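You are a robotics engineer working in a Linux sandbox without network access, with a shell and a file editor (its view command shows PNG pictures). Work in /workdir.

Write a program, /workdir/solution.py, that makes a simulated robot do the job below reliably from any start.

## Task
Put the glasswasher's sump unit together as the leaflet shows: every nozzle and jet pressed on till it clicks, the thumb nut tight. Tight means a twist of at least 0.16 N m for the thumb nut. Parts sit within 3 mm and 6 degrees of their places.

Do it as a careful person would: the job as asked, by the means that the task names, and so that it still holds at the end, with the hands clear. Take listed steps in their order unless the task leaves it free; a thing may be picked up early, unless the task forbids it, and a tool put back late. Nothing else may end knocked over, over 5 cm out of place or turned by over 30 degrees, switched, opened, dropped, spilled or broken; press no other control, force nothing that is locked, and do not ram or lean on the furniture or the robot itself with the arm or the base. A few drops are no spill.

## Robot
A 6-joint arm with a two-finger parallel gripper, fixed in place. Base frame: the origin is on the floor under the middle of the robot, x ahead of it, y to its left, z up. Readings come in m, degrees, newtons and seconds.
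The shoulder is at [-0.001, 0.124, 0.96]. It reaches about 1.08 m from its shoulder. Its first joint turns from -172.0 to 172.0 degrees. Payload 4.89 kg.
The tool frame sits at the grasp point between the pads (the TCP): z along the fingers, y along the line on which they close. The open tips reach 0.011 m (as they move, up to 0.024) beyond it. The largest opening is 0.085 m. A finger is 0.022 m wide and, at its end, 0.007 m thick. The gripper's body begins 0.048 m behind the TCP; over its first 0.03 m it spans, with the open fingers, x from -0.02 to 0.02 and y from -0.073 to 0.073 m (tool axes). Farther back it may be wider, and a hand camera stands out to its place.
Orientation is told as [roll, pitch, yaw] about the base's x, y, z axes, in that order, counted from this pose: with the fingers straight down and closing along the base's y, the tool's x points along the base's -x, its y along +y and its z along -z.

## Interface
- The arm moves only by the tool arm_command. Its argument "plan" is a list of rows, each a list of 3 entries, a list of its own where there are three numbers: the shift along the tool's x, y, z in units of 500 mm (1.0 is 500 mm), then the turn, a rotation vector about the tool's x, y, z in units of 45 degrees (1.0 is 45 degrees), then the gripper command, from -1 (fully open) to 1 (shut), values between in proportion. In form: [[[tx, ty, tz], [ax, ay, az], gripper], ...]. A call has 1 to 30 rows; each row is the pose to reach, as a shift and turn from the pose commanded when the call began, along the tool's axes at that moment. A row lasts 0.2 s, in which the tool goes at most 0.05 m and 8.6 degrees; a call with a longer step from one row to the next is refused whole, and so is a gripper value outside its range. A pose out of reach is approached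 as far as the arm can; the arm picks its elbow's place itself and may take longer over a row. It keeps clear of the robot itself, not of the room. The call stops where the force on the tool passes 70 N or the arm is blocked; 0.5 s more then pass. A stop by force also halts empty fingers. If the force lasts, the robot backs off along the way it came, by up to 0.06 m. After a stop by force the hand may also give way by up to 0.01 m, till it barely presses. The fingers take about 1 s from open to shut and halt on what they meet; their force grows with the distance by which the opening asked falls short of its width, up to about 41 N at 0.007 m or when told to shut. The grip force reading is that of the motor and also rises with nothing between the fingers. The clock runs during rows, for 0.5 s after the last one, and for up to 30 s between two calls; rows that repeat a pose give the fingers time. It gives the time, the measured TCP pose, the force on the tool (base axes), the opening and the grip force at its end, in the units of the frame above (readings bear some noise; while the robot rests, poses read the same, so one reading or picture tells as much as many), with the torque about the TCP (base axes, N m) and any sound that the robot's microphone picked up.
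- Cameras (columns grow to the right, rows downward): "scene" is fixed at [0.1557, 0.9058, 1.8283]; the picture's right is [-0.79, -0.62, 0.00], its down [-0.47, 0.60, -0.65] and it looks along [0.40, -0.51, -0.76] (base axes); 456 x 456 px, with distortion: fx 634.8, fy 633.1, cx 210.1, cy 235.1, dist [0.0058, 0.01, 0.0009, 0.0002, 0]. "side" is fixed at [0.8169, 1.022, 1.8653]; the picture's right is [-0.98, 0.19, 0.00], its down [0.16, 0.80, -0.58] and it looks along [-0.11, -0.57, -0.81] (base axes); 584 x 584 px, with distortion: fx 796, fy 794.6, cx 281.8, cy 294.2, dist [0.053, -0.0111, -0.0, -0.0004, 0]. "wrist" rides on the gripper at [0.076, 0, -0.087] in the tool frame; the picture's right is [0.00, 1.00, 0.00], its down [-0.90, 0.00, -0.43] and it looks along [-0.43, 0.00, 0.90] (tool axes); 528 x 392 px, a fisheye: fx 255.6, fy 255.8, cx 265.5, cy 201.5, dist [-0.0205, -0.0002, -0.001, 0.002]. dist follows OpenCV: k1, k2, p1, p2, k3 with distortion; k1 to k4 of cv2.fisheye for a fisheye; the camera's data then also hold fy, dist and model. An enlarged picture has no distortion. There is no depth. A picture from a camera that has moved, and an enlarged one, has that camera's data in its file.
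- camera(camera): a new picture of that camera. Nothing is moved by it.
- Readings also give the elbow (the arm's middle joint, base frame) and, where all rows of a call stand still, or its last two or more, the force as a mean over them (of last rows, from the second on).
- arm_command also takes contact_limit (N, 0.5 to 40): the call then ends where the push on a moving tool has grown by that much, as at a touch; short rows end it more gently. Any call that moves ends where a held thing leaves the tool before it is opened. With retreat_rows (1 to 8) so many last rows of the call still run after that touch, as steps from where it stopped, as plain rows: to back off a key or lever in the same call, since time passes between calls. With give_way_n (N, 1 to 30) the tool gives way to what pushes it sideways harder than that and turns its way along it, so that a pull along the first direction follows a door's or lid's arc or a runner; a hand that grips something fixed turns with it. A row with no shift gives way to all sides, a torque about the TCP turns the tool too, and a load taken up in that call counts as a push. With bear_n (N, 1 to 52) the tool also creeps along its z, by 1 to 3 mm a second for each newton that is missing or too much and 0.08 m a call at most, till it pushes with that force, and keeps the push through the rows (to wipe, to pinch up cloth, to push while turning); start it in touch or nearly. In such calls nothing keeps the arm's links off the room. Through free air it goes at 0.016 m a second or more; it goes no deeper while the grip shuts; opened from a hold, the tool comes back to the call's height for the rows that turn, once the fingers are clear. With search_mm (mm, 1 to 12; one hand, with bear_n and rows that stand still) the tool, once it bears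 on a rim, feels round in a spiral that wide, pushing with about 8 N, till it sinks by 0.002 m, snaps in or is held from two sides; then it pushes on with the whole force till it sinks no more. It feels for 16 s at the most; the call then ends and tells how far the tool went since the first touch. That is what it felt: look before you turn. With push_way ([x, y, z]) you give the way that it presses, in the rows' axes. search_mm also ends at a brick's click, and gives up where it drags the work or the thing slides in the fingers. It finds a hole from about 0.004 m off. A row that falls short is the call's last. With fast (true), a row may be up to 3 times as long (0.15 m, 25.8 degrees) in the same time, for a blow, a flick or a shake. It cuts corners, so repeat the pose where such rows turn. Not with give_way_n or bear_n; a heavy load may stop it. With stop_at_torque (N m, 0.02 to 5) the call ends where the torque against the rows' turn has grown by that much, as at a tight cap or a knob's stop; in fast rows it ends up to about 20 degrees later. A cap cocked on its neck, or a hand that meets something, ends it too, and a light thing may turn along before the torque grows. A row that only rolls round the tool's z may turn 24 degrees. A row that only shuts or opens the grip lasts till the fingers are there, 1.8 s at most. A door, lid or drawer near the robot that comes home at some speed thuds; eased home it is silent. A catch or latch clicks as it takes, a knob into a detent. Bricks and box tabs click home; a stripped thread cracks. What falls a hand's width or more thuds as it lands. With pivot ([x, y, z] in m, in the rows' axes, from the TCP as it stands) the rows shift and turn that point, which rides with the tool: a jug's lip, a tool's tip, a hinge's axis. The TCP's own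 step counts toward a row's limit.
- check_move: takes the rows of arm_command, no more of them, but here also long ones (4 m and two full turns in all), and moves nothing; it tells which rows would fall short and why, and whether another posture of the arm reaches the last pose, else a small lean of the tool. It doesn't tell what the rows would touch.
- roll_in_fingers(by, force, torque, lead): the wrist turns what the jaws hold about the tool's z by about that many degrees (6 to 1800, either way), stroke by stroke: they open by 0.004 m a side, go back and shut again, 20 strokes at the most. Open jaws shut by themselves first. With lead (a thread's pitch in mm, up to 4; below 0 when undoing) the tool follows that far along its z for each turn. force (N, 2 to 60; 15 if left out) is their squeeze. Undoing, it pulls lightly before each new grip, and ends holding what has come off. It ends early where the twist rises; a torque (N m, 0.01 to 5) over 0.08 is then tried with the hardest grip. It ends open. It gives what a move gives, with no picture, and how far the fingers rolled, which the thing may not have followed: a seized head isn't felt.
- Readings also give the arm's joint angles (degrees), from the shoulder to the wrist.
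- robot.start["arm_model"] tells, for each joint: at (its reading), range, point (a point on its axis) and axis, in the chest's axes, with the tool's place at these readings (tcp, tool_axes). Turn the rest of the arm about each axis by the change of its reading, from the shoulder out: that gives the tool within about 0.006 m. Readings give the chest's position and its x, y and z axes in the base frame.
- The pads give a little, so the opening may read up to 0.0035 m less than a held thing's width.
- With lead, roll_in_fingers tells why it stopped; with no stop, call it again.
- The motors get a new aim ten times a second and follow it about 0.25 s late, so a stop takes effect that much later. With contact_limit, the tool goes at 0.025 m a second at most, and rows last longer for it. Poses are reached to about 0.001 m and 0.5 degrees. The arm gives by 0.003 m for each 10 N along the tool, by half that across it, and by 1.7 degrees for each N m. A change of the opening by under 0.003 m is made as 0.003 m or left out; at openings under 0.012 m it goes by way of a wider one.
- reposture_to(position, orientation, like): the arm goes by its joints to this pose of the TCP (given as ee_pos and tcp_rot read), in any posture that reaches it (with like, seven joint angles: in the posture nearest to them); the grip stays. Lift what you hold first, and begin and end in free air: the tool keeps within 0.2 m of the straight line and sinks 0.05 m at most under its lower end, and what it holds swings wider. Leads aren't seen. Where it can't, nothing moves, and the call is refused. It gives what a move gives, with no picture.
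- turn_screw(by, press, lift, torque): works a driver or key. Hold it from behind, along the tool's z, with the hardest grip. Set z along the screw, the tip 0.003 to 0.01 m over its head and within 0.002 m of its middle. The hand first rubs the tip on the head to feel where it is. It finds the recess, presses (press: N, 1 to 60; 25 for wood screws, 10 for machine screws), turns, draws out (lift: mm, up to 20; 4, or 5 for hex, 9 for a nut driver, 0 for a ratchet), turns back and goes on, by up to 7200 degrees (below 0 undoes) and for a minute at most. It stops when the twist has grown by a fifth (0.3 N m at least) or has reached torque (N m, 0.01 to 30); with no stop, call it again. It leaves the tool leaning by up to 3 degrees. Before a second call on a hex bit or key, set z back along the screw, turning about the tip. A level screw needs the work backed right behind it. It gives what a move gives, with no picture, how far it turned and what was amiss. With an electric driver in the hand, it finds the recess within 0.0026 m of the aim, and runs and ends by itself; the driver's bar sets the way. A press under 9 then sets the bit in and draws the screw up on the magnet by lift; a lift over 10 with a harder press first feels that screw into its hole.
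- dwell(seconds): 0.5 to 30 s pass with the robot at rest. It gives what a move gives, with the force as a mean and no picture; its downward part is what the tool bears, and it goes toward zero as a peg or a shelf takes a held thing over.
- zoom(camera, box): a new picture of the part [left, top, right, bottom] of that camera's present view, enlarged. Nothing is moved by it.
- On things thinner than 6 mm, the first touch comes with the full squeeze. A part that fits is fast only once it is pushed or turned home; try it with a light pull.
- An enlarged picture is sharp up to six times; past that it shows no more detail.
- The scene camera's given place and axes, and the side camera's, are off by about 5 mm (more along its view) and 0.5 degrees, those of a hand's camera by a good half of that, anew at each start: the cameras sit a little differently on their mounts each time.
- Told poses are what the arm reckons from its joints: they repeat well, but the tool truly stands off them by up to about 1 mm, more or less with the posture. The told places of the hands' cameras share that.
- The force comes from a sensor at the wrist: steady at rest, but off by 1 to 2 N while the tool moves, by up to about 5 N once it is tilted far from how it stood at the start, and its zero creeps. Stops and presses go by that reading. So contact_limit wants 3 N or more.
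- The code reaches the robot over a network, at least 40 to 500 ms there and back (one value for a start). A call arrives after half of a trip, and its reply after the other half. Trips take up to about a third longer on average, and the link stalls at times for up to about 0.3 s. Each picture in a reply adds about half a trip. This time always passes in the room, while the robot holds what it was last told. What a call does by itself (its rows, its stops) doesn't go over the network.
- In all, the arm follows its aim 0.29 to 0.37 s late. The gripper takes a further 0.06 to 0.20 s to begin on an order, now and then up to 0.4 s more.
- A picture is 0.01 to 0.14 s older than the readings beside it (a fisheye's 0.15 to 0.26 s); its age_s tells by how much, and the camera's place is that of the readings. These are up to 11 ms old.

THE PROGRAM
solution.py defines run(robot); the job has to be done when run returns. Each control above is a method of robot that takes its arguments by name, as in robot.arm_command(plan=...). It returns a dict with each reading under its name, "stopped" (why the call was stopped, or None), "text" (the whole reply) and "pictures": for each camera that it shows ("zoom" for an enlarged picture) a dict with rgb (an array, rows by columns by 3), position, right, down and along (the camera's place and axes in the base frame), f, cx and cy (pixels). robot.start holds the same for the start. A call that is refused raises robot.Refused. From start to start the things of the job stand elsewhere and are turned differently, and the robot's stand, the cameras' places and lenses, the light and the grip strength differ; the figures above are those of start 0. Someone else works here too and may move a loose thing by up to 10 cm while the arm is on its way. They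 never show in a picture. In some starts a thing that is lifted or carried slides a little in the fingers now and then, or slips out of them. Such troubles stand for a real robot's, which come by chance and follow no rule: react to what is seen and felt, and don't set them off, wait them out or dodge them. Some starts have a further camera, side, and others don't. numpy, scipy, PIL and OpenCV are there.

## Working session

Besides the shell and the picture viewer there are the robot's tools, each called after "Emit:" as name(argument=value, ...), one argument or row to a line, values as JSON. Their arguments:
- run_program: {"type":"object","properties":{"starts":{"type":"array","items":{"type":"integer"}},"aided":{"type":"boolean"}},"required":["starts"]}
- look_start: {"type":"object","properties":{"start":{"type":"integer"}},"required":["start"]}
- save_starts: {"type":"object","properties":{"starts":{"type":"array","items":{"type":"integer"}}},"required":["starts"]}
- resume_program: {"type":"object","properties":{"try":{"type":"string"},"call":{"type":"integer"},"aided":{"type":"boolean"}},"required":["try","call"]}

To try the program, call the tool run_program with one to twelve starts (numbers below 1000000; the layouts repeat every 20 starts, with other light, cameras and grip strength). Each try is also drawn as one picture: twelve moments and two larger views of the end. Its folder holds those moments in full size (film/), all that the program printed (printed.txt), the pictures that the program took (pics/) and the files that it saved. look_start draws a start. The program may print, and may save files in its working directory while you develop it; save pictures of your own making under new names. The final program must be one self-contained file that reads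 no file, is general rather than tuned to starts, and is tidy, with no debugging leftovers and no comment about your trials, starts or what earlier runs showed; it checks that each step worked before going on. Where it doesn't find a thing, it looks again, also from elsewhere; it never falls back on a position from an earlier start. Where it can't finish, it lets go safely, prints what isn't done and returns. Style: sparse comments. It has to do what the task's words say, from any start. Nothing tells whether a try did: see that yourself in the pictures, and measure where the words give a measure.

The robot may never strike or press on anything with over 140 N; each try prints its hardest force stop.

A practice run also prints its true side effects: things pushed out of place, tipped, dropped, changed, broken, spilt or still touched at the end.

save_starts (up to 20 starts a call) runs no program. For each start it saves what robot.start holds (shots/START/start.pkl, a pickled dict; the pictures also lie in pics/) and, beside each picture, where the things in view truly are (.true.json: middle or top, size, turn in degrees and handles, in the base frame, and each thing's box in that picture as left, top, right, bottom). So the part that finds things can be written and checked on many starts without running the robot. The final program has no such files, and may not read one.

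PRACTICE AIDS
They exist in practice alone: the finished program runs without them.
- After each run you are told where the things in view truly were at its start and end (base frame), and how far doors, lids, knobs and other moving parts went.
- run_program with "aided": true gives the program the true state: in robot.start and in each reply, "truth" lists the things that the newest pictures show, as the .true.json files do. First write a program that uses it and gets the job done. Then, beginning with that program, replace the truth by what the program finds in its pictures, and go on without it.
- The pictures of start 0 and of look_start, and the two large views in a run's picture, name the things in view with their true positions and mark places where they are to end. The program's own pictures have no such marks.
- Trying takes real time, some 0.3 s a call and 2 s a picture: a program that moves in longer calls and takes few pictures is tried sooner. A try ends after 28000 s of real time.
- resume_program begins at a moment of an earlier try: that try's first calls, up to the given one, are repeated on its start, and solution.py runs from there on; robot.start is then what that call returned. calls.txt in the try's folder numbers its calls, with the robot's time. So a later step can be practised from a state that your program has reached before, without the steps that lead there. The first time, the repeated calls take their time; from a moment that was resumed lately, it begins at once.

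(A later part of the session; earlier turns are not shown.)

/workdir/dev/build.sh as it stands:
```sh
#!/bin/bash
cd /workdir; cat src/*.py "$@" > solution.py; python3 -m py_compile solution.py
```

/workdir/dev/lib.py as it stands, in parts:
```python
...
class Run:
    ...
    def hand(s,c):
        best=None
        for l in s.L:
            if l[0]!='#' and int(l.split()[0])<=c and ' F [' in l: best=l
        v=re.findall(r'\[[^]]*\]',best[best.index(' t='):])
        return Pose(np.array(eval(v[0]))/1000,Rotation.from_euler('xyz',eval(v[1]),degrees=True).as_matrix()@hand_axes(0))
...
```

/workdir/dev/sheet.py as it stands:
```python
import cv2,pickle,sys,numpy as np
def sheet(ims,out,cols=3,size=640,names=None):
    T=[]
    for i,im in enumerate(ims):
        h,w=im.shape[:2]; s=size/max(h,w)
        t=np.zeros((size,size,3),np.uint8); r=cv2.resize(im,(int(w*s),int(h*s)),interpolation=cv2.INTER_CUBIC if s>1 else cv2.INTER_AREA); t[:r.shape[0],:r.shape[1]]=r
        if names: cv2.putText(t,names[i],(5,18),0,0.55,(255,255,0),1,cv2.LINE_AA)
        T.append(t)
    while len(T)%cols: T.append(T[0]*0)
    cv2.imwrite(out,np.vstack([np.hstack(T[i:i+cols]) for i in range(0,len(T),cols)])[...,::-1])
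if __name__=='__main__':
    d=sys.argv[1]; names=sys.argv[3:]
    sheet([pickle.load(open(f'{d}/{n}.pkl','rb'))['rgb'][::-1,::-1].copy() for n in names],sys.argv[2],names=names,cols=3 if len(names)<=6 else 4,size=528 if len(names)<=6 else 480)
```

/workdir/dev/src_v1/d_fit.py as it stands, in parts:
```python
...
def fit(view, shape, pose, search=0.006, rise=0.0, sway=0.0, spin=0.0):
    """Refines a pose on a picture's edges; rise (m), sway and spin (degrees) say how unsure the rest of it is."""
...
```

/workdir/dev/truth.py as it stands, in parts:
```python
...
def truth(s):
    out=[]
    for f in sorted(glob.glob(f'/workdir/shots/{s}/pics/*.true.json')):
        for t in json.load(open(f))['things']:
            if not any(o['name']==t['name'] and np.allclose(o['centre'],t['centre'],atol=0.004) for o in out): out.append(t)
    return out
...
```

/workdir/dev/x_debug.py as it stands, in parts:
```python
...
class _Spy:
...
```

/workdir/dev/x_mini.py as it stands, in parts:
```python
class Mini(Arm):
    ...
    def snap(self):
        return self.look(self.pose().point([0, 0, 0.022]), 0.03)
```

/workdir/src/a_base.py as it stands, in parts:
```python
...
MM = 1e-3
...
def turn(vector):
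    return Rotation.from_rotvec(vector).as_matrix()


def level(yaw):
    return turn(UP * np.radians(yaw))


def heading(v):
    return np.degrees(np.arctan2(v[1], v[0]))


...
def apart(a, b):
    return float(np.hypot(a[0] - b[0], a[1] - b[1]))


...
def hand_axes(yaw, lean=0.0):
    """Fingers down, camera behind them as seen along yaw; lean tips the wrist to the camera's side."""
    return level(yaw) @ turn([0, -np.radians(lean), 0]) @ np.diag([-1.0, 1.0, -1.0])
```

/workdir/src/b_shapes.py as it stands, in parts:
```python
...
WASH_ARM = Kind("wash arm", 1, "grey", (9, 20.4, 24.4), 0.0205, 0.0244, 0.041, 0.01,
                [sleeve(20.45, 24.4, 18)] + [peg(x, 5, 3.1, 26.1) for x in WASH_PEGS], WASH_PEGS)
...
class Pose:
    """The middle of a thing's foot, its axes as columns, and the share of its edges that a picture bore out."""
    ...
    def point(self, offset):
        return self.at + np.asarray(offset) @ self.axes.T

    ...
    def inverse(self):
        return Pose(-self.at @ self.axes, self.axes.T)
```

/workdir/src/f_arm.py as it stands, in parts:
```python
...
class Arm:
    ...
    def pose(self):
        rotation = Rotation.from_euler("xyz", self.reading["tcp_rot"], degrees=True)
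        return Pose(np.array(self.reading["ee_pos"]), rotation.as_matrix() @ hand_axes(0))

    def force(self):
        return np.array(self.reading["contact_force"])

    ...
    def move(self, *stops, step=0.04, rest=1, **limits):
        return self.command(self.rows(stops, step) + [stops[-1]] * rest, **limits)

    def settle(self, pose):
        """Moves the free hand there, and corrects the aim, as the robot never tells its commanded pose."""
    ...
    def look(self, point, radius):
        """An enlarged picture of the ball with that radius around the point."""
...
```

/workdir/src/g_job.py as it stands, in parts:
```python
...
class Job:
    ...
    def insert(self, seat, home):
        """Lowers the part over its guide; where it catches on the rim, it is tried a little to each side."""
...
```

```bash
cd /workdir && cat dev/x_debug.py dev/log.sh dev/t_press.py dev/lib.py dev/pics.py; python3 dev/sum.py 025 | cut -c1-220
```

```text
import pickle, re, time
_LOG = open("log.txt", "w")
def note(*a):
    out = []
    if len(a) == 3 and isinstance(a[1], Pose):
        r = Rotation.from_matrix(a[1].axes @ a[2].axes.T).as_rotvec(degrees=True)
        out = [a[0], f"q={a[1].quality:.2f} at={np.round(a[1].at*1000,1).tolist()} d={np.round((a[1].at-a[2].at)*1000,1).tolist()} r={np.round(r,1).tolist()}"]
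    else:
        out = [f"{x*1000:.1f}" if isinstance(x, (float, np.floating)) else str(x) for x in a]
    print("#", *out, file=_LOG, flush=True)

class _Spy:
    def __init__(self, robot):
        self._r, self.start, self.Refused, self.n = robot, robot.start, robot.Refused, 0
    def __getattr__(self, name):
        def call(**k):
            r = getattr(self._r, name)(**k); self.n += 1
            arg = {a: (len(b) if a == "plan" else b) for a, b in k.items() if a not in ("camera", "box")}
            if "ee_pos" in r and name not in ("zoom", "camera"):
                extra = [l for l in r["text"].splitlines() if not re.match(r"(time_s|ee_pos|tcp_rot|contact_force|moment|gripper_width|grip_force|joint angles|elbow|chest)", l)]
                print(self.n, name.replace("arm_command", "mv"), *[f"{a}={b}" for a, b in arg.items()], f"t={r['time_s']:.0f}", np.round(np.array(r["ee_pos"]) * 1000, 1).tolist(), np.round(r["tcp_rot"], 1).tolist(), "F", np.round(r["contact_force"], 1).tolist(), "M", np.round(r["moment"], 2).tolist(), f"w={r['gripper_width']*1000:.1f}", "|", " ".join(extra), file=_LOG, flush=True)
            else:
                print(self.n, name, file=_LOG, flush=True)
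            return r
        return call

_run = run
_Job = Job
_jobs = []
class Job(_Job):
    def __init__(self, robot):
        super().__init__(robot); _jobs.append(self)
def run(robot):
    t = time.process_time()
    try:
        _run(_Spy(robot))
    finally:
        note("mount", _jobs[0].arm.mount.tolist(), "cpu", int(time.process_time() - t))
#!/bin/bash
# usage: log.sh dir from to
sed -n "$2,$3p" /workdir/runs/$1/log.txt | grep -v ' zoom$' | sed -e 's/joints allow a turn[^]]*]//' -e 's/mean force: [^]]*]//' -e 's/the force on the tool changed by as much as was asked; the commanded pose now lies on the row.s line, as far along as the tool got/TOUCH/' -e 's/, / /g' -e 's/ plan=/ /' -e 's/contact_limit/lim/' | cut -c1-${4:-260}
from lib import *
for d in sys.argv[1:]:
    r=Run(d); cur=None; out=[]
    for l in r.L:
        if l.startswith('# ----'): cur=l[7:]; on=False
        if cur not in ('rinse jet','wash nozzle'): continue
        v=re.findall(r'\[[^]]*\]',l)
        if l.startswith('# held'): held=np.array(eval(v[0]))
        if l.startswith('# seat'): hub=np.array(eval(v[0])); on=True; out=[]
        if l.startswith('# clicked'):
            print(d[-2:],cur[:5],round(rad),' '.join(out)); on=False
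        if on and l[0]!='#' and len(v)>2:
            p=np.array(eval(v[0])); F=eval(v[2])[2]; rad=apart(p,hub)
            top=hub[2]+(22 if 'jet' in cur else 26)
            if F>3 or 'snap' in l: out.append(f"F{F:.0f}:{top-(p[2]-held[2])-np.radians(4.5)*(rad-2)*(0.81+F/72):.1f}"+'*'*('snap' in l))
import sys,pickle,glob,json,os; sys.path.insert(0,'/workdir/dev')
exec(''.join(open(f).read() for f in sorted(glob.glob('/workdir/src/*.py'))))
from truth import truth
from sheet import sheet
np.set_printoptions(suppress=True,linewidth=200,precision=4)
def pic(f):
    f=f.rsplit('.',1)[0]; d=json.load(open(f+'.json')); d={k:(np.array(v) if isinstance(v,list) else v) for k,v in d.items()}
    d['rgb']=cv2.imread(f+'.png')[...,::-1].copy(); return d
def draw(view,items,scale=1):
    im=cv2.resize(view.rgb,None,fx=scale,fy=scale,interpolation=cv2.INTER_CUBIC)
    for shape,pose in items:
        for p in outline(view,shape,pose)[1]: cv2.circle(im,tuple(np.round((p*scale+(scale-1)/2)*16).astype(int)),14,(255,0,255),-1,cv2.LINE_AA,4)
    return im
SURVEYS=(0,21,22,23,25,27,28,33,34,35,37,39)
def survey(s):
    d=pickle.load(open(f'/workdir/runs/007_start{s}/survey.pkl','rb'))
    return [View(t,d['mount']) for t in d['tiles']],Pose(*d['place']),Pose(*d['plate'])
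NOTES=[]
def note(*a): NOTES.append(a)
class R: pass
def offline_job(s):
    tiles,place,plate=survey(s); r=R(); r.start=pickle.load(open(f'/workdir/shots/{s%20}/start.pkl','rb')); job=Job(r); job.place=place
    job.room=Room(tiles,place,plate); f=f'/tmp/loose{s}.pkl'
    if not os.path.exists(f):
        L=strongest([p for i,v in enumerate(tiles) for p in spot(v,job.room,place.point([(-0.07,0.17)[i%2],(i//2-1)*0.35,0.0]),0.28)],lambda p:p.pose.at)
        pickle.dump([(KINDS.index(p.kind),p.pose.at,p.pose.axes) for p in L],open(f,'wb'))
    job.loose=[Part(KINDS[k],Pose(a,x)) for k,a,x in pickle.load(open(f,'rb'))]
    return job
import re
class Run:
    def __init__(s,d):
        s.d=d; s.L=open(f'/workdir/runs/{d}/log.txt').read().splitlines()
        calls=[int(l.split()[0]) for l in s.L if re.match(r'\d+ (zoom|camera)$',l)]
        s.files=dict(zip(calls,[f for f in sorted(glob.glob(f'/workdir/runs/{d}/pics/*.png')) if not f.split('/')[-1].startswith('000')]))
        m=[l for l in s.L if l.startswith('# mount')]
        s.mount=np.array(eval(re.search(r'\[.*\]',m[0])[0])) if m else np.zeros(6)
    def view(s,c): return View(pic(s.files[c]),s.mount)
    def hand(s,c):
        best=None
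        for l in s.L:
            if l[0]!='#' and int(l.split()[0])<=c and ' F [' in l: best=l
        v=re.findall(r'\[[^]]*\]',best[best.index(' t='):])
        return Pose(np.array(eval(v[0]))/1000,Rotation.from_euler('xyz',eval(v[1]),degrees=True).as_matrix()@hand_axes(0))
    def notes(s,tag,step=None):
        cur=None;c=0
        for l in s.L:
            if l.startswith('# ----'): cur=l[7:]
            elif l[0]!='#': c=int(l.split()[0])
            elif l.startswith('# '+tag) and step in (None,cur):
                v=[np.array(eval(x)) for x in re.findall(r'\[[^]]*\]',l)]
                yield c,cur,v,l
import sys; sys.path.insert(0,'/workdir/dev')
import glob,cv2,re
from sheet import sheet
d=sys.argv[1]; calls=[int(l.split()[0]) for l in open(f'/workdir/runs/{d}/log.txt') if re.match(r'\d+ (zoom|camera)$',l)]
fs=[f for f in sorted(glob.glob(f'/workdir/runs/{d}/pics/*.png')) if not f.split('/')[-1].startswith('000')]
m=dict(zip(calls,fs)); want=[]
for a in sys.argv[2:]:
    want+=[c for c in calls if int(a.split('-')[0])<=c<=int(a.split('-')[-1])]
n=len(want)
sheet([cv2.imread(m[c])[::-1,::-1,::-1].copy() for c in want],'/workdir/dev/a.png',min(n,3 if n<=6 else 4 if n<=12 else 6),420 if n<=6 else 340 if n<=12 else 250,[str(c) for c in want])
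== 025_start40 50:!overflow pipe slipped out of the fingers; 53:inspect(pipe 0.19 [1.2 -1.3 0.0]); 55:inspect(pipe 0.2 [0.7 1.1 6.0]); 57:inspect(pipe 0.23 [-0.2 2.8 14.0]); 70:held(pipe 0.47 [0.2 -0.1 -0.4] [0.5 0.3 -0.
== 025_start42 47:held(pipe 0.52 [0.3 0.2 -0.6] [-0.1 0.1 0.0]); 176:inspect(nozzle 0.65 [-1.1 4.1 4.0]); 204:set(nozzle 0 0 36.9); 224:held(nozzle 0.74 [-0.7 0.4 2.5] [0.5 0.2 -0.0]); 235:noclick; 237:held(nozzle 0.69 [
== 025_start46 47:held(pipe 0.52 [0.4 -0.2 1.2] [0.1 1.1 0.0]); 130:inspect(ring 0.52 [-0.5 0.1 -0.1]); 217:noclick; 219:held(nozzle 0.78 [1.2 0.5 -3.3] [-0.1 5.0 0.0]); 219:depth 5.9; 247:set(nozzle 18 0 37.2); 383:nut 
== 025_start49 52:left12.0; 132:inspect(ring 0.58 [-2.2 -0.5 1.9]); 157:seen(nozzle 0.5 [0.6 0.7 0.1]); 161:set(nozzle 0 0 35.4); 225:set(nozzle 0 0 33.6); 253:noclick; 255:held(nozzle 0.6 [-1.7 0.3 -4.0] [0.1 -1.0 -0.0]
```

```bash
cd /workdir && grep -n -E "^# (----|seat|held|clicked|depth|RETRY|left|plate|set down|grasp|swing)" runs/025_start42/log.txt | awk -F: '$1>170 && $1<720' | cut -c1-150
```

```text
171:# seat q=0.77 at=[567.8, 34.2, 720.5] d=[-0.1, 0.1, 0.0] r=[0.0, 0.0, -0.0]
174:# held q=0.76 at=[-0.1, 0.2, 19.8] d=[0.3, 0.2, -0.3] r=[0.0, 0.1, 0.0]
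177:# left -1.4
195:# ---- wash arm
196:# grasp 0 [-0.0, -0.0, 32.0] 8.1
207:# seat q=0.87 at=[567.8, 33.7, 720.5] d=[-0.1, -0.4, -0.0] r=[-0.0, -0.0, -0.0]
210:# held q=0.69 at=[-0.3, 0.2, 33.3] d=[-1.0, 0.2, 0.5] r=[0.6, -0.5, -0.1]
213:# left -1.5
220:# ---- wash nozzle
221:# grasp 0 [0.0, 0.0, 26.0] 21.2
232:# seat q=0.89 at=[567.3, 34.0, 801.5] d=[-0.6, -0.1, 0.0] r=[-0.0, -0.0, 0.0]
235:# held q=0.75 at=[0.1, 0.1, 25.9] d=[0.2, 0.1, 0.1] r=[0.0, 0.4, -0.0]
238:# left 3.5
244:# clicked 1 0.5
252:# ---- wash nozzle
253:# grasp 0 [-0.0, 0.0, 26.0] 30.9
264:# seat q=0.84 at=[567.9, 34.1, 801.5] d=[0.1, 0.0, 0.0] r=[0.0, -0.0, 0.0]
267:# held q=0.71 at=[-0.3, -0.1, 25.8] d=[-0.0, -0.1, 0.0] r=[0.2, 0.1, -0.0]
270:# left 3.1
275:# clicked 1 0.6
283:# ---- wash nozzle
284:# grasp 0 [6.0, -0.0, 26.0] 4.0
292:# set down 0 0 36.9
299:# ---- wash nozzle
304:# grasp 0 [0.0, 0.0, 26.0] 35.2
316:# seat q=0.85 at=[567.7, 34.3, 801.5] d=[-0.2, 0.2, 0.0] r=[-0.0, -0.0, 0.0]
319:# held q=0.74 at=[-0.4, 0.5, 28.6] d=[-0.7, 0.4, 2.5] r=[0.5, 0.2, -0.0]
324:# left 0.5
332:# clicked 0 3.2
335:# held q=0.69 at=[0.1, 0.4, 23.7] d=[0.5, -0.1, -4.9] r=[-1.8, 1.6, 0.0]
336:# depth -0.1
338:# RETRY the wash nozzle missed its peg
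340:# set down 2 2 24.2
347:# ---- wash nozzle
352:# grasp 0 [0.0, -0.0, 26.0] 35.6
366:# seat q=0.92 at=[573.0, 34.5, 801.5] d=[5.2, 0.4, 0.0] r=[-0.0, -0.0, 0.0]
369:# held q=0.68 at=[0.0, 0.3, 26.9] d=[-0.2, 0.3, -0.2] r=[0.1, -0.1, -0.0]
375:# left 1.3
386:# clicked 0 5.8
389:# held q=0.52 at=[-0.6, -0.2, 25.7] d=[-0.7, -0.4, -1.1] r=[2.1, 2.3, -0.0]
390:# depth 1.1
392:# RETRY the wash nozzle missed its peg
397:# seat q=0.90 at=[556.7, 34.5, 801.5] d=[-11.2, 0.4, 0.0] r=[-0.0, -0.0, -0.0]
400:# held q=0.64 at=[0.8, 0.0, 23.9] d=[1.4, 0.2, -1.9] r=[1.6, 0.7, -0.1]
403:# left 1.5
413:# clicked 0 9.7
416:# held q=0.67 at=[1.0, -0.2, 24.0] d=[0.2, -0.3, 0.1] r=[-0.4, 0.6, 0.1]
417:# depth -1.6
419:# RETRY the wash nozzle missed its peg
421:# set down 4 4 16.4
428:# ---- wash nozzle
433:# grasp 0 [0.0, -0.0, 26.0] 34.2
444:# seat q=0.86 at=[559.2, 35.2, 801.5] d=[-8.7, 1.2, 0.0] r=[-0.0, 0.0, 0.0]
447:# held q=0.69 at=[-0.7, 0.1, 26.1] d=[-0.3, 0.2, 0.2] r=[-0.4, -0.0, -0.0]
450:# left 2.1
461:# clicked 0 6.4
464:# held q=0.65 at=[0.2, -0.1, 23.6] d=[0.9, -0.2, -2.5] r=[2.4, 2.7, 0.1]
465:# depth -1.0
467:# RETRY the wash nozzle missed its peg
469:# set down 2 2 32.0
476:# ---- wash nozzle
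481:# grasp 0 [0.0, 0.0, 26.0] 35.1
493:# seat q=0.81 at=[559.2, 35.9, 801.5] d=[-8.6, 1.8, 0.0] r=[-0.0, 0.0, 0.0]
496:# held q=0.68 at=[0.3, 0.0, 26.8] d=[0.2, -0.1, -0.0] r=[1.2, -0.1, -0.0]
499:# left 0.9
510:# clicked 0 4.5
513:# held q=0.65 at=[0.9, 0.5, 22.8] d=[0.6, 0.4, -4.0] r=[-2.5, 1.7, 0.0]
514:# depth -0.6
516:# RETRY the wash nozzle missed its peg
518:# set down 2 2 25.6
525:# ---- wash nozzle
530:# grasp 0 [-0.0, 0.0, 26.0] 35.1
541:# seat q=0.85 at=[575.4, 33.3, 801.5] d=[7.5, -0.8, 0.0] r=[-0.0, 0.0, -0.0]
544:# held q=0.71 at=[0.4, 0.4, 26.4] d=[0.2, 0.3, 0.3] r=[0.2, 0.4, -0.0]
547:# left -0.1
553:# clicked 1 0.3
572:# ---- wash nozzle
573:# grasp 10 [4.0, -0.0, 28.0] 18.8
581:# set down 10 0 29.7
588:# ---- wash nozzle
593:# grasp 0 [0.0, -0.0, 26.0] 34.4
604:# seat q=0.78 at=[568.6, 34.2, 801.5] d=[0.7, 0.1, 0.0] r=[0.0, 0.0, 0.0]
607:# held q=0.74 at=[-0.2, 0.2, 26.6] d=[-0.7, 0.3, -0.1] r=[-1.2, -0.3, -0.1]
610:# left 1.3
618:# clicked 0 3.5
621:# held q=0.66 at=[0.1, 0.1, 23.5] d=[0.4, -0.1, -3.2] r=[1.0, 0.2, -0.1]
622:# depth 1.3
624:# RETRY the wash nozzle missed its peg
626:# set down 0 1 34.2
633:# ---- wash nozzle
638:# grasp 0 [0.0, -0.0, 26.0] 35.3
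650:# seat q=0.79 at=[574.8, 32.3, 801.5] d=[6.9, -1.8, 0.0] r=[0.0, -0.0, -0.0]
653:# held q=0.74 at=[-0.5, -0.3, 26.0] d=[-0.1, -0.2, -0.0] r=[-0.4, 0.1, 0.0]
656:# left 1.5
664:# clicked 0 2.2
667:# held q=0.69 at=[-0.2, 0.1, 21.1] d=[0.2, 0.4, -4.9] r=[-1.0, 1.6, -0.1]
668:# depth 0.9
670:# RETRY the wash nozzle missed its peg
672:# set down 2 1 35.5
679:# ---- wash nozzle
684:# grasp 0 [-0.0, -0.0, 26.0] 32.5
697:# seat q=0.79 at=[563.0, 34.5, 801.5] d=[-4.9, 0.4, 0.0] r=[0.0, -0.0, 0.0]
700:# held q=0.67 at=[-0.6, -0.2, 27.2] d=[0.1, -0.2, 0.3] r=[-0.2, 0.2, -0.0]
704:# left 0.6
710:# clicked 1 0.3
```

```bash
cd /workdir && dev/log.sh 025_start42 314 338 200; echo; dev/log.sh 025_start42 364 392 200;  echo; dev/log.sh 025_start42 540 560 200; echo; dev/log.sh 025_start42 603 624 200; python3 dev/pics.py 025_start42 222-237 262-282
```

```text
221 mv 12 t=384 [569.8 -130.7 895.7] [-0.5 -0.1 -89.7] F [-0.1 -0.6 0.2] M [0.09 -0.04 0.0] w=19.6 | 
# seat q=0.85 at=[567.7 34.3 801.5] d=[-0.2 0.2 0.0] r=[-0.0 -0.0 0.0]
223 mv 6 t=386 [569.1 -80.6 871.4] [-0.9 -0.4 -89.7] F [1.1 -0.6 0.5] M [0.1 0.16 0.01] w=19.6 | 
# held q=0.74 at=[-0.4 0.5 28.6] d=[-0.7 0.4 2.5] r=[0.5 0.2 -0.0]
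225 mv 3 t=388 [568.6 -83.0 860.7] [-0.6 4.3 -90.0] F [1.1 -0.1 0.7] M [0.02 0.14 0.02] w=19.6 | 
226 mv 2 t=389 [568.6 -83.0 860.8] [-0.6 4.3 -90.0] F [0.9 -0.4 0.4] M [0.07 0.12 0.03] w=19.6 | 
227 mv 2 t=390 [567.8 -83.6 860.8] [-0.6 4.3 -90.0] F [1.3 -0.3 1.1] M [0.05 0.19 0.02] w=19.6 | 
228 mv 12 lim=4 t=394 [568.0 -83.7 848.6] [0.0 4.2 -89.5] F [0.5 -0.1 2.3] M [0.05 0.09 0.0] w=19.6 |  stopped in row 12: TOUCH
# left 0.5
229 mv 2 t=395 [568.0 -83.8 846.8] [0.4 4.1 -89.5] F [1.2 0.7 14.3] M [0.04 0.09 0.02] w=19.6 | 
230 mv 1 t=396 [568.5 -83.7 846.3] [0.5 4.0 -89.5] F [0.8 0.1 19.0] M [0.02 0.14 0.02] w=19.6 | 
231 mv 1 t=397 [568.5 -83.6 845.3] [0.7 4.0 -89.5] F [0.6 0.3 24.8] M [0.07 0.07 0.02] w=19.6 | 
232 mv 1 t=398 [568.7 -83.4 844.3] [0.8 4.0 -89.4] F [0.2 1.0 29.6] M [0.13 0.05 0.06] w=20.0 | 
233 mv 1 t=399 [568.2 -83.3 842.7] [1.1 4.0 -89.4] F [1.4 0.5 32.6] M [0.12 -0.09 0.07] w=20.0 | 
234 mv 1 t=400 [568.2 -83.6 839.9] [1.1 3.9 -89.3] F [2.8 0.2 31.9] M [0.12 -0.04 0.07] w=20.0 | 
235 mv 2 t=401 [568.6 -83.7 842.8] [0.1 4.2 -89.5] F [0.3 0.4 7.6] M [0.09 0.09 0.01] w=19.6 | 
# clicked 0 3.2
236 mv 6 t=403 [567.9 -81.2 851.2] [0.0 -0.3 -89.5] F [0.9 -0.2 0.2] M [0.03 0.14 -0.01] w=19.6 | 
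# held q=0.69 at=[0.1 0.4 23.7] d=[0.5 -0.1 -4.9] r=[-1.8 1.6 0.0]
# depth -0.1
238 mv 11 t=407 [567.4 -80.4 871.3] [0.0 -0.3 -89.5] F [0.6 -0.2 -0.3] M [0.04 0.09 -0.01] w=19.6 | 
# RETRY the wash nozzle missed its peg

258 mv 12 t=443 [567.9 -130.6 897.0] [0.5 -0.3 -89.6] F [0.9 -1.2 0.6] M [0.18 0.12 0.0] w=20.0 | 
# seat q=0.92 at=[573.0 34.5 801.5] d=[5.2 0.4 0.0] r=[-0.0 -0.0 0.0]
260 mv 6 t=446 [572.4 -79.9 873.2] [0.5 -0.3 -89.5] F [0.8 -1.0 0.6] M [0.17 0.11 0.03] w=20.0 | 
# held q=0.68 at=[0.0 0.3 26.9] d=[-0.2 0.3 -0.2] r=[0.1 -0.1 -0.0]
262 mv 3 t=448 [572.1 -83.4 859.9] [0.3 4.0 -89.6] F [0.8 -0.7 0.7] M [0.1 0.11 0.02] w=20.0 | 
263 mv 2 t=449 [572.9 -82.6 859.3] [0.6 4.3 -90.0] F [0.8 -0.6 0.9] M [0.11 0.14 0.03] w=20.0 | 
264 mv 2 t=450 [572.9 -82.5 859.7] [0.5 4.2 -89.9] F [0.8 -0.5 0.6] M [0.09 0.11 0.02] w=20.0 | 
265 mv 2 t=451 [572.8 -83.8 858.7] [0.5 4.2 -89.9] F [1.0 -0.4 0.7] M [0.08 0.16 0.02] w=20.0 | 
266 mv 12 lim=4 t=454 [572.7 -83.2 847.6] [0.1 4.0 -89.9] F [1.3 -0.4 2.3] M [0.07 0.17 0.02] w=20.0 |  stopped in row 12: TOUCH
# left 1.3
267 mv 2 t=455 [572.3 -83.3 845.6] [0.2 3.9 -89.9] F [1.9 0.4 14.1] M [0.1 0.28 0.01] w=20.0 | 
268 mv 1 t=456 [573.4 -83.6 844.6] [0.2 4.0 -89.9] F [0.8 1.4 18.8] M [0.13 0.25 -0.01] w=20.0 | 
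269 mv 1 t=457 [573.8 -83.4 843.6] [0.3 3.9 -89.9] F [1.6 0.8 23.4] M [0.22 0.29 0.0] w=20.0 | 
270 mv 1 t=458 [573.2 -83.5 842.8] [0.4 4.0 -89.9] F [1.9 1.2 28.1] M [0.2 0.29 0.01] w=20.0 | 
271 mv 1 t=459 [572.4 -83.7 841.4] [0.3 3.9 -89.9] F [0.4 0.5 33.7] M [0.18 0.41 0.02] w=20.0 | 
272 mv 1 t=460 [572.6 -83.9 840.1] [0.3 3.9 -89.9] F [0.1 0.4 37.6] M [0.23 0.4 0.01] w=20.5 | 
273 mv 1 t=461 [572.5 -84.0 838.6] [0.1 4.0 -89.8] F [-1.0 1.1 42.6] M [0.27 0.6 0.07] w=20.0 | 
274 mv 1 t=462 [572.3 -84.0 838.3] [0.1 3.9 -89.9] F [-0.2 0.0 47.1] M [0.23 0.64 0.01] w=20.0 | 
275 mv 1 t=463 [572.8 -84.0 838.1] [0.1 3.8 -89.7] F [-1.9 -0.9 53.7] M [0.23 0.71 0.14] w=20.0 | 
276 mv 3 t=464 [572.8 -84.0 841.7] [0.1 3.9 -89.9] F [1.1 -1.7 11.9] M [0.15 0.23 0.04] w=20.0 | 
# clicked 0 5.8
277 mv 6 t=466 [572.9 -80.8 850.6] [0.4 -0.6 -89.8] F [1.1 -1.0 -0.1] M [0.15 0.16 -0.01] w=20.0 | 
# held q=0.52 at=[-0.6 -0.2 25.7] d=[-0.7 -0.4 -1.1] r=[2.1 2.3 -0.0]
# depth 1.1
279 mv 11 t=470 [572.4 -80.5 870.3] [0.4 -0.6 -89.8] F [0.9 -0.6 0.4] M [0.1 0.11 -0.01] w=20.0 | 
# RETRY the wash nozzle missed its peg

# seat q=0.85 at=[575.4 33.3 801.5] d=[7.5 -0.8 0.0] r=[-0.0 0.0 -0.0]
388 mv 6 t=643 [552.5 -79.9 871.2] [-0.6 0.3 -101.3] F [1.1 -0.6 0.7] M [0.08 0.16 0.0] w=19.6 | 
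# held q=0.71 at=[0.4 0.4 26.4] d=[0.2 0.3 0.3] r=[0.2 0.4 -0.0]
390 mv 3 t=646 [551.5 -82.6 858.6] [-0.6 4.2 -101.4] F [0.6 -0.4 1.3] M [0.07 0.1 0.01] w=19.6 | 
391 mv 12 lim=4 t=649 [551.9 -83.5 845.7] [-0.9 4.5 -101.4] F [1.1 -0.9 4.7] M [0.14 0.14 0.01] w=19.6 | 
# left -0.1
392 mv 2 t=650 [551.4 -83.4 843.1] [-0.6 4.5 -101.4] F [1.6 -1.0 14.1] M [0.07 0.15 0.01] w=19.6 | 
393 mv 1 t=651 [551.9 -83.1 841.3] [-0.6 4.4 -101.3] F [0.9 -2.8 17.2] M [0.12 0.13 0.03] w=19.6 | 
394 mv 1 t=652 [551.8 -83.1 840.1] [-0.5 4.6 -101.3] F [1.3 -0.9 22.1] M [0.22 0.09 0.0] w=19.6 | 
395 mv 1 t=653 [551.0 -82.8 836.2] [-0.5 4.5 -101.4] F [2.3 -1.9 20.6] M [0.12 0.2 -0.02] w=19.6 |  heard: snap
396 mv 2 t=654 [551.6 -82.8 837.9] [-0.8 4.4 -101.3] F [0.3 -0.3 5.3] M [0.0 0.03 0.05] w=19.6 | 
# clicked 1 0.3
397 mv 5 t=656 [552.3 -80.1 846.5] [-0.5 0.0 -101.7] F [0.9 -0.4 -0.3] M [0.02 0.15 0.01] w=19.6 | 
398 mv 1 t=657 [552.3 -80.1 846.5] [-0.5 0.0 -101.7] F [1.2 -0.2 0.4] M [0.05 0.17 -0.01] w=23.7 |  
399 mv 1 t=658 [552.3 -80.1 846.5] [-0.5 0.0 -101.7] F [1.1 -0.4 0.0] M [0.08 0.15 0.0] w=31.5 |  
400 mv 2 t=659 [551.9 -80.2 883.3] [-0.5 0.0 -101.7] F [1.0 -0.6 -0.1] M [0.09 0.15 -0.03] w=32.0 | 
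401 mv 7 t=662 [543.1 -11.3 941.0] [-0.2 0.2 -81.6] F [1.2 -1.4 0.3] M [0.21 0.17 -0.01] w=84.9 | 
# inspect wash nozzle q=0.69 at=[552.3 -77.8 821.5] d=[0.1 2.0 1.9] r=[-0.3 -0.5 0.0]

# seat q=0.78 at=[568.6 34.2 801.5] d=[0.7 0.1 0.0] r=[0.0 0.0 0.0]
432 mv 6 t=719 [585.6 147.8 872.2] [0.7 -0.7 82.0] F [1.2 -0.5 0.4] M [0.09 0.18 0.02] w=19.6 | 
# held q=0.74 at=[-0.2 0.2 26.6] d=[-0.7 0.3 -0.1] r=[-1.2 -0.3 -0.1]
434 mv 3 t=721 [585.1 150.2 859.0] [-0.5 4.3 82.0] F [0.8 -0.3 0.5] M [0.05 0.12 0.0] w=19.6 | 
435 mv 12 lim=4 t=724 [585.4 150.0 847.4] [-0.2 3.9 82.0] F [1.0 -0.2 2.0] M [0.04 0.13 -0.01] w=19.6 |  stopped in row 12: TOUCH
# left 1.3
436 mv 2 t=725 [585.6 150.2 845.6] [-0.6 3.9 82.0] F [0.8 -0.5 13.5] M [0.01 0.04 -0.01] w=19.6 | 
437 mv 1 t=726 [585.8 150.2 845.0] [-0.8 4.1 82.0] F [0.5 -1.2 18.6] M [-0.03 0.0 -0.02] w=19.6 | 
438 mv 1 t=727 [585.2 150.4 844.1] [-1.0 4.0 82.0] F [0.9 -1.6 23.3] M [-0.03 0.0 -0.01] w=19.6 | 
439 mv 1 t=728 [585.2 150.3 843.2] [-1.1 4.0 81.9] F [1.1 -1.6 28.7] M [-0.06 0.03 -0.02] w=20.0 | 
440 mv 1 t=729 [584.6 150.3 842.0] [-1.3 3.8 81.9] F [1.3 0.1 32.3] M [0.0 -0.02 -0.04] w=20.0 | 
441 mv 1 t=730 [584.6 150.4 838.3] [-1.4 3.9 82.0] F [1.5 0.1 31.8] M [-0.01 -0.12 0.02] w=19.6 | 
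442 mv 2 t=731 [586.4 150.0 841.8] [-0.5 3.9 82.0] F [0.8 -0.9 11.0] M [-0.01 0.1 -0.03] w=19.6 | 
# clicked 0 3.5
443 mv 6 t=733 [585.4 147.3 850.5] [-0.5 -0.7 82.0] F [1.2 -0.3 0.2] M [0.05 0.19 0.01] w=19.6 | 
# held q=0.66 at=[0.1 0.1 23.5] d=[0.4 -0.1 -3.2] r=[1.0 0.2 -0.1]
# depth 1.3
445 mv 11 t=737 [585.4 147.2 870.4] [-0.5 -0.7 82.0] F [1.0 -0.3 0.2] M [0.08 0.14 -0.03] w=19.6 | 
# RETRY the wash nozzle missed its peg
```

View /workdir/dev/a.png

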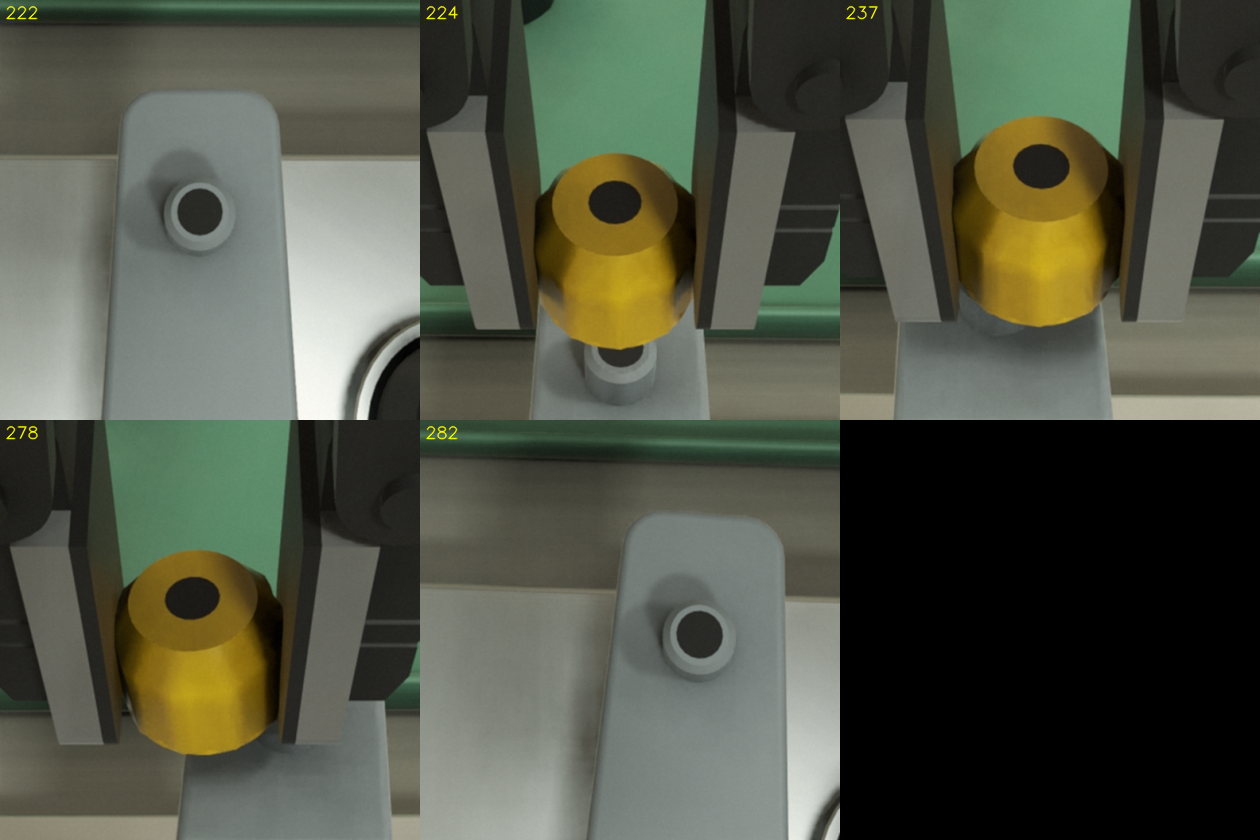

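```bash
cd /workdir && cat dev/truth.py; ls runs/025_start42; grep -n "def tipped" -A8 dev/src_v1/g_job.py; grep -n "def bring" -A32 dev/src_v1/g_job.py; grep -n "def press_on" -A30 dev/src_v1/g_job.py
```

```text
import json,glob,numpy as np
def truth(s):
    out=[]
    for f in sorted(glob.glob(f'/workdir/shots/{s}/pics/*.true.json')):
        for t in json.load(open(f))['things']:
            if not any(o['name']==t['name'] and np.allclose(o['centre'],t['centre'],atol=0.004) for o in out): out.append(t)
    return out
if __name__=='__main__':
    import collections
    D=collections.defaultdict(list)
    for s in range(20):
        for t in truth(s): D[t['name']].append((s,t))
    for n,L in D.items():
        print('==',n,len(L), set(tuple(t['size']) for s,t in L), set(k for s,t in L for k in t))
        if 'jet' in n or 'nozzle' in n:
            for s in range(20):
                print(s,[t['centre'] for q,t in L if q==s])
        else:
            print('; '.join(f"{s}:{t['centre']} {t['yaw']:.0f}" for s,t in L))
calls.txt
film
film.png
log.txt
pics
printed.txt
solution.py
348:    def tipped(self, seat, target):
349-        """A part's pose on its peg, leaning as the arm does under a push."""
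350-        along, across, _ = self.carrier(seat).axes.T * np.radians(seat.sag)
351-        return Pose(target.at + 0.01 * along, turn(across) @ target.axes)
352-
353-    def insert(self, seat, home):
354-        """Lowers the part over its guide; where it catches on the rim, it is tried a little to each side."""
355-        arm = self.arm
356-        self.go(home.raised(seat.mouth + 0.02), step=0.02, rest=0)
322:    def bring(self, seat):
323-        """Looks at the held part and at its seat; gives the part's pose when it is home."""
324-        arm, kind, carrier = self.arm, seat.kind, self.carrier(seat)
325-        in_line = heading(self.held.pose.axes[1]) - 90
326-        yaws = (0, 180) if kind.pegs else (-in_line, 180 - in_line) if seat.sag else range(0, 360, 10)
327-        targets = [self.target(seat) @ Pose(np.zeros(3), level(yaw)) for yaw in yaws]
328-        choices = []
329-        for target in targets:
330-            home = target @ self.held.pose.inverse()
331-            aside = level(heading(home.axes[:, 1]) - 90) @ [0.03, 0.035 * bool(kind.pegs), seat.mouth + 0.03]
332-            choices.append([home.raised(0.015), home.raised(0.1), Pose(home.at + aside, home.axes)])
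333-        best = self.roomiest(choices, kind.width + 0.012)
334-        self.travel(choices[best][-1])
335-        self.check_held()
336-        view = arm.look(targets[best].point(UP * seat.mouth), kind.radius + 0.014)
337-        seen = fit(view, seat.guide, carrier, 0.012, rise=0.0003)
338-        note("seat", seen, carrier)
339-        if seen.quality < 0.45:
340-            self.find_unit()
341-            raise Retry(f"the seat of the {kind.name} isn't where it was")
342-        target = Pose(seen.point(seat.offset), targets[best].axes).at_height(targets[best].at[2])
343-        if seat.sag:
344-            hub = self.room.plate.at
345-            self.swing(seat.carrier, wrap(heading(target.at - hub) - heading(targets[best].at - hub)))
346-        return target
347-
348-    def tipped(self, seat, target):
349-        """A part's pose on its peg, leaning as the arm does under a push."""
350-        along, across, _ = self.carrier(seat).axes.T * np.radians(seat.sag)
351-        return Pose(target.at + 0.01 * along, turn(across) @ target.axes)
352-
353-    def insert(self, seat, home):
354-        """Lowers the part over its guide; where it catches on the rim, it is tried a little to each side."""
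402:    def press_on(self, seat, target):
403-        """Presses a nozzle or jet home with the grip or, where that is too weak, with the fingertips."""
404-        arm, kind, grip = self.arm, seat.kind, self.held.pose.inverse()
405-        self.insert(seat, self.tipped(seat, target) @ grip)
406-        if self.press(self.tipped(seat, target) @ grip):
407-            yaw = -self.askew(seat.carrier)
408-            self.ease_off(seat, target.swung(self.room.plate.at, yaw * (abs(yaw) < 8)) @ grip)
409-            self.swing(seat.carrier, yaw * (abs(yaw) < 8))
410-            return self.let_go(target.at[2] + kind.height)
411-        self.ease_off(seat, target @ grip)
412-        self.check_held()
413-        if tilt((arm.pose() @ self.held.pose).axes) > 12:
414-            raise Retry(f"the {kind.name} turned in the fingers")
415-        self.let_go(target.at[2] + seat.proud + kind.height)
416-        standing = target.raised(seat.proud / 2)
417-        seen = fit(arm.look(standing.point(UP * kind.height), 0.025), kind.shape, standing, 0.006, rise=0.002)
418-        note("standing", seen, standing)
419-        if seen.quality < 0.35:
420-            raise Retry(f"the {kind.name} fell off its peg")
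421-        arm.jaws(0)
422-        home = self.fingertips_on(kind, self.tipped(seat, target))
423-        arm.settle(home.raised(seat.proud + 0.004))
424-        arm.lower(home)
425-        clicked = self.press(home)
426-        self.ease_off(seat, home)
427-        self.go(arm.aim.raised(0.02), step=0.005, rest=0)
428-        if not clicked:
429-            raise Failed(f"a {kind.name} doesn't click")
430-
431-    def screw_on(self, seat, target):
432-        arm = self.arm
```

```bash
cd /workdir && cat > dev/t_aim.py <<'EOF'
from lib import *
for d in sys.argv[1:]:
    r=Run(d); cur=None; on=False; hub=None; ring=[]
    for l in r.L:
        if l.startswith('# ----'): cur=l[7:]; on=False
        v=re.findall(r'\[[^]]*\]',l)
        if l.startswith('# seat') and cur in('bearing ring','wash arm','spacer bush','thumb nut','rinse arm'): hub=np.array(eval(v[0]))
        if cur not in ('rinse jet','wash nozzle'): continue
        if l.startswith('# held') : held=np.array(eval(v[0]))
        if l.startswith('# seat'): dd=eval(v[1])
        if l[0]!='#' and ' F [' in l: last=l; c=int(l.split()[0])
        if l.startswith('# left'):
            h=r.hand(c); foot=h.point(held/1000)*1000
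            rad=apart(foot,hub); left=l.split()[-1]; F=eval(re.findall(r'\[[^]]*\]',last)[2])[2]; c0=c
            way=heading(foot-hub)
        if l.startswith('# clicked') and rad>100:
            print(d[:3],d[-2:],c0,cur[:5],'r %.1f'%rad,'way %4.0f'%way,'z %.1f'%foot[2],'F',F,'left',left,'clicked',l.split()[2])
EOF
cd dev; python3 t_aim.py 021_start4{0,2,4,6,8,9} 025_start4{0,2,6,9} | sort -k4,4 -s
```

```text
021 44 396 rinse r 108.8 way -179 z 853.9 F 0.5 left -1.2 clicked 1
021 44 431 rinse r 107.4 way    1 z 853.6 F 0.8 left -1.4 clicked 1
021 48 393 rinse r 108.1 way  135 z 853.3 F 1.9 left -1.7 clicked 1
021 48 431 rinse r 109.7 way  -45 z 853.4 F 0.8 left -1.7 clicked 1
025 40 490 rinse r 108.4 way -179 z 852.3 F 1.0 left -1.9 clicked 1
025 40 534 rinse r 108.4 way   -0 z 852.9 F 0.4 left -1.4 clicked 1
025 42 712 rinse r 108.3 way  180 z 854.1 F 1.6 left -1.5 clicked 1
025 42 757 rinse r 108.5 way    0 z 854.5 F 1.2 left -1.0 clicked 1
025 46 488 rinse r 108.2 way -180 z 853.1 F 1.2 left -1.3 clicked 1
025 46 534 rinse r 108.6 way    1 z 853.9 F 0.9 left -0.5 clicked 1
025 49 664 rinse r 108.3 way -179 z 853.5 F 0.1 left -1.6 clicked 1
025 49 693 rinse r 108.8 way    0 z 853.7 F -0.2 left -1.4 clicked 1
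021 40 235 wash  r 115.9 way  -91 z 818.2 F 3.2 left -0.7 clicked 1
021 40 273 wash  r 115.1 way   90 z 818.7 F 4.0 left -0.1 clicked 0
021 44 198 wash  r 115.8 way  -90 z 818.4 F 3.6 left -0.7 clicked 1
021 44 223 wash  r 115.4 way   91 z 819.4 F 3.5 left 0.3 clicked 1
021 46 214 wash  r 115.9 way  -89 z 818.4 F 3.6 left -0.1 clicked 1
021 46 244 wash  r 116.0 way   91 z 818.1 F 3.1 left -0.4 clicked 1
021 48 185 wash  r 115.2 way -134 z 819.7 F 2.5 left 0.6 clicked 1
021 48 224 wash  r 115.8 way   46 z 819.0 F 2.3 left -0.1 clicked 1
021 49 209 wash  r 115.7 way  -89 z 819.0 F 3.7 left -0.2 clicked 1
025 40 246 wash  r 115.9 way  -90 z 818.7 F 1.8 left 0.4 clicked 1
025 40 295 wash  r 115.5 way   90 z 817.8 F 3.8 left -0.5 clicked 1
025 42 228 wash  r 115.7 way  -90 z 820.0 F 2.3 left 0.5 clicked 0
025 42 266 wash  r 115.1 way  -87 z 820.8 F 2.3 left 1.3 clicked 0
025 42 286 wash  r 114.9 way  -93 z 821.0 F 2.7 left 1.5 clicked 0
025 42 320 wash  r 115.2 way  -97 z 821.6 F 1.6 left 2.1 clicked 0
025 42 356 wash  r 115.8 way -102 z 820.5 F 2.3 left 0.9 clicked 0
025 42 391 wash  r 115.8 way  -98 z 819.4 F 4.7 left -0.1 clicked 1
025 42 435 wash  r 116.0 way   81 z 820.8 F 2.0 left 1.3 clicked 0
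025 42 468 wash  r 116.1 way   78 z 821.0 F 2.0 left 1.5 clicked 0
025 42 503 wash  r 116.5 way   81 z 820.0 F 2.2 left 0.6 clicked 1
025 46 210 wash  r 115.7 way  -89 z 818.6 F 2.1 left 0.2 clicked 0
025 46 210 wash  r 115.7 way  -89 z 818.6 F 2.1 left 0.2 clicked 1
025 46 269 wash  r 115.6 way   91 z 818.4 F 3.8 left -0.0 clicked 1
025 49 246 wash  r 116.0 way  -89 z 820.4 F 2.2 left 1.3 clicked 0
025 49 278 wash  r 115.7 way  -91 z 820.8 F 2.0 left 1.7 clicked 0
025 49 316 wash  r 115.6 way  -97 z 820.5 F 1.6 left 1.4 clicked 1
025 49 368 wash  r 115.7 way   90 z 820.3 F 1.9 left 1.1 clicked 0
025 49 401 wash  r 115.8 way   87 z 820.2 F 2.1 left 1.1 clicked 0
025 49 436 wash  r 115.6 way   89 z 820.4 F 1.8 left 1.3 clicked 0
025 49 472 wash  r 116.0 way   87 z 820.2 F 1.2 left 1.2 clicked 1
```

```bash
cd /workdir && cat dev/x_mini.py; cat dev/x_e.py | head -60; tail -2 runs/025_start42/log.txt; grep -n misfit runs/02[15]_start4*/log.txt; python3 - <<'EOF'
import sys; sys.path.insert(0,'dev')
from truth import truth
for s in (2,9,0,6):
    print([ (t['name'],t['centre'],t['yaw']) for t in truth(s) if 'plate' in t['name'] or 'sump' in t['name']])
EOF
grep "^# seat" runs/025_start49/log.txt | sed -n 4,8p
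```

```text
class Mini(Arm):
    def __init__(self, robot):
        self.robot = robot
        self.reading = robot.start
        self.aim = self.pose()
        self.opening, self.clicks = (0 if self.reading["grip_force"] > 10 else self.width()), 0
        self.mount = np.array(MOUNT)
        self.lens = View(robot.camera(camera="wrist")["pictures"]["wrist"])
        self.lens.eye = (self.lens.eye - self.aim.at) @ self.aim.axes
        self.lens.axes = self.lens.axes @ self.aim.axes
    def by(self, x=0, y=0, z=0, **k):
        return self.move(Pose(self.aim.at + np.array([x, y, z]) * MM, self.aim.axes), **k)
    def snap(self):
        return self.look(self.pose().point([0, 0, 0.022]), 0.03)
def tumble(job,kind,by):
    """take the part and set it down turned by `by` degrees from how it lies"""
    arm=job.arm
    for k in range(6):
        try:
            if job.missing(kind): job.search(kind)
            part=min((p for p in job.loose if p.kind is kind),key=lambda p:apart(p.pose.at,job.last_seen))
            global STANCES
            keep=STANCES; STANCES=[(33,0.006,False)]
            if not part.stands():
                part.pose=part.pose.swung(part.middle(),180); g=job.grasp(part); part.pose=part.pose.swung(part.middle(),180)
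            else: g=job.grasp(part)
            STANCES=keep
            if not g:
                job.pick(part,*job.grasp(part)); job.set_down(); continue
            job.pick(part,*g)
            h=arm.held; want=hand_axes(0,-56).T
            h.pose=h.pose.turned(h.middle(),want@h.pose.axes.T)
            job.set_down(); job.search(kind); return
        except Retry as e:
            note("RETRY",e); job.recover()
def right(job,kind):
    for k in range(8):
        try:
            if job.missing(kind): job.search(kind)
            part=min((p for p in job.loose if p.kind is kind),key=lambda p:apart(p.pose.at,job.last_seen))
            print(kind.name,"tilt",round(tilt(part.pose.axes)),"q %.2f"%part.pose.quality,end="; ")
            if tilt(part.pose.axes)<10: return print()
            job.pick(part,*job.grasp(part)); job.set_down()
        except Retry as e:
            note("RETRY",e); print(e); job.recover()
def run(robot):
    job=Job(_Spy(robot))
    try:
        job.find_place(); job.find_room()
        for kind,n in ((NOZZLE,1),(NOZZLE,2),(JET,1),(JET,2),(NUT,2),(BUSH,1),(PIPE,1),(FILTER,1),(STRAINER,1)):
            note("----",kind.name)
            try:
                for _ in range(n): tumble(job,kind,90)
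                right(job,kind)
            except Exception as e:
                print(kind.name,repr(e)); job.withdraw()
    finally:
        note("mount", job.arm.mount.tolist())
# final rinse jet q=0.56 at=[673.9, 35.4, 855.5] d=[-1.9, -0.4, -0.0] r=[0.0, 0.0, -0.0]
# mount [-0.000996946418001268, 0.0027772843942373802, -5.038715438734495e-05, -0.001088208443741068, 0.004668145961338055, -0.0012521477847235462] cpu 76
runs/021_start40/log.txt:23:# misfit 0.1 10
runs/021_start42/log.txt:23:# misfit 0.1 10
runs/021_start44/log.txt:23:# misfit 0.1 10
runs/021_start46/log.txt:23:# misfit 0.1 10
runs/021_start48/log.txt:23:# misfit 0.1 10
runs/021_start49/log.txt:23:# misfit 0.1 10
runs/025_start40/log.txt:29:# misfit 0.1 10
runs/025_start42/log.txt:23:# misfit 0.1 10
runs/025_start46/log.txt:23:# misfit 0.1 10
runs/025_start49/log.txt:23:# misfit 0.1 10
[('sump plate', [0.567, 0.034, 0.799], -90.0)]
[('sump plate', [0.664, 0.045, 0.799], -90.0)]
[('sump plate', [0.666, 0.241, 0.799], -90.0)]
[('sump plate', [0.621, 0.151, 0.799], -90.0)]
# seat q=0.81 at=[664.1, 44.8, 720.2] d=[0.4, 0.5, 0.1] r=[0.0, 0.0, 0.0]
# seat q=0.88 at=[663.6, 44.5, 720.2] d=[-0.2, 0.1, 0.1] r=[0.0, -0.0, 0.0]
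# seat q=0.86 at=[663.8, 44.5, 801.1] d=[0.1, 0.1, 0.0] r=[-0.0, 0.0, -0.0]
# seat q=0.90 at=[664.0, 43.8, 801.1] d=[0.3, -0.5, 0.0] r=[0.0, 0.0, -0.0]
# seat q=0.85 at=[664.5, 44.6, 801.1] d=[0.8, 0.3, 0.0] r=[-0.0, 0.0, -0.0]
```

```bash
cd /workdir && cp dev/x_e.py dev/x_tumble.py && sed -i 's/        self.mount = np.array(MOUNT)/        self.mount, self.held = np.array(MOUNT), None/' dev/x_mini.py && cat > dev/x_e.py <<'EOF'
MOUNT=[-0.000996946418001268, 0.0027772843942373802, -5.038715438734495e-05, -0.001088208443741068, 0.004668145961338055, -0.0012521477847235462]
def run(robot):
    arm=Mini(_Spy(robot))
    hub=Pose(np.array([567.8,34.1,801.5])*MM,level(-90))
    held=Pose(np.array([-0.4,0.5,28.6])*MM,hand_axes(0).T)
    for sag,r in [(4.5,115.8),(4.5,115),(4.5,114.2),(4.5,116.6),(4.5,117.4),(0,115),(0,115.8),(0,116.6),(2.2,115.4)]:
        arm.move((hub@Pose(np.array([165,0,68])*MM,np.eye(3)))@held.inverse())
        view=arm.look(hub.point([0.115,0,0.026]),0.025)
        seen=fit(view,[WASH_ARM.shape[4]],hub,0.012,rise=0.0003)
        at=seen.point([0.115,0,0]); hub=Pose(hub.at,level(heading(at-hub.at)))
        home=lambda z: hub@Pose(np.array([r,0,z-801.5])*MM,turn([0,np.radians(sag),0]))@held.inverse()
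        arm.move(home(845)); arm.settle(home(832.5))
        out=[]
        for z in (825,821.5,818,816):
            arm.move(home(z),step=0.0015)
            foot=(hub.inverse()@arm.pose()@held).at/MM
            out.append("(%.1f %.1f %.1f) F%.1f"%(*foot[:2],foot[2]+801.5,arm.force()[2]))
            if z!=818: arm.snap()
        print(sag,r,"peg r %.1f yaw %.1f"%(apart(at,hub.at)/MM,heading(at-hub.at)),*out)
        arm.move(home(835),step=0.002); arm.move(home(868))
EOF
dev/build.sh dev/x_debug.py dev/x_mini.py dev/x_e.py
```

```text
(no output)
```

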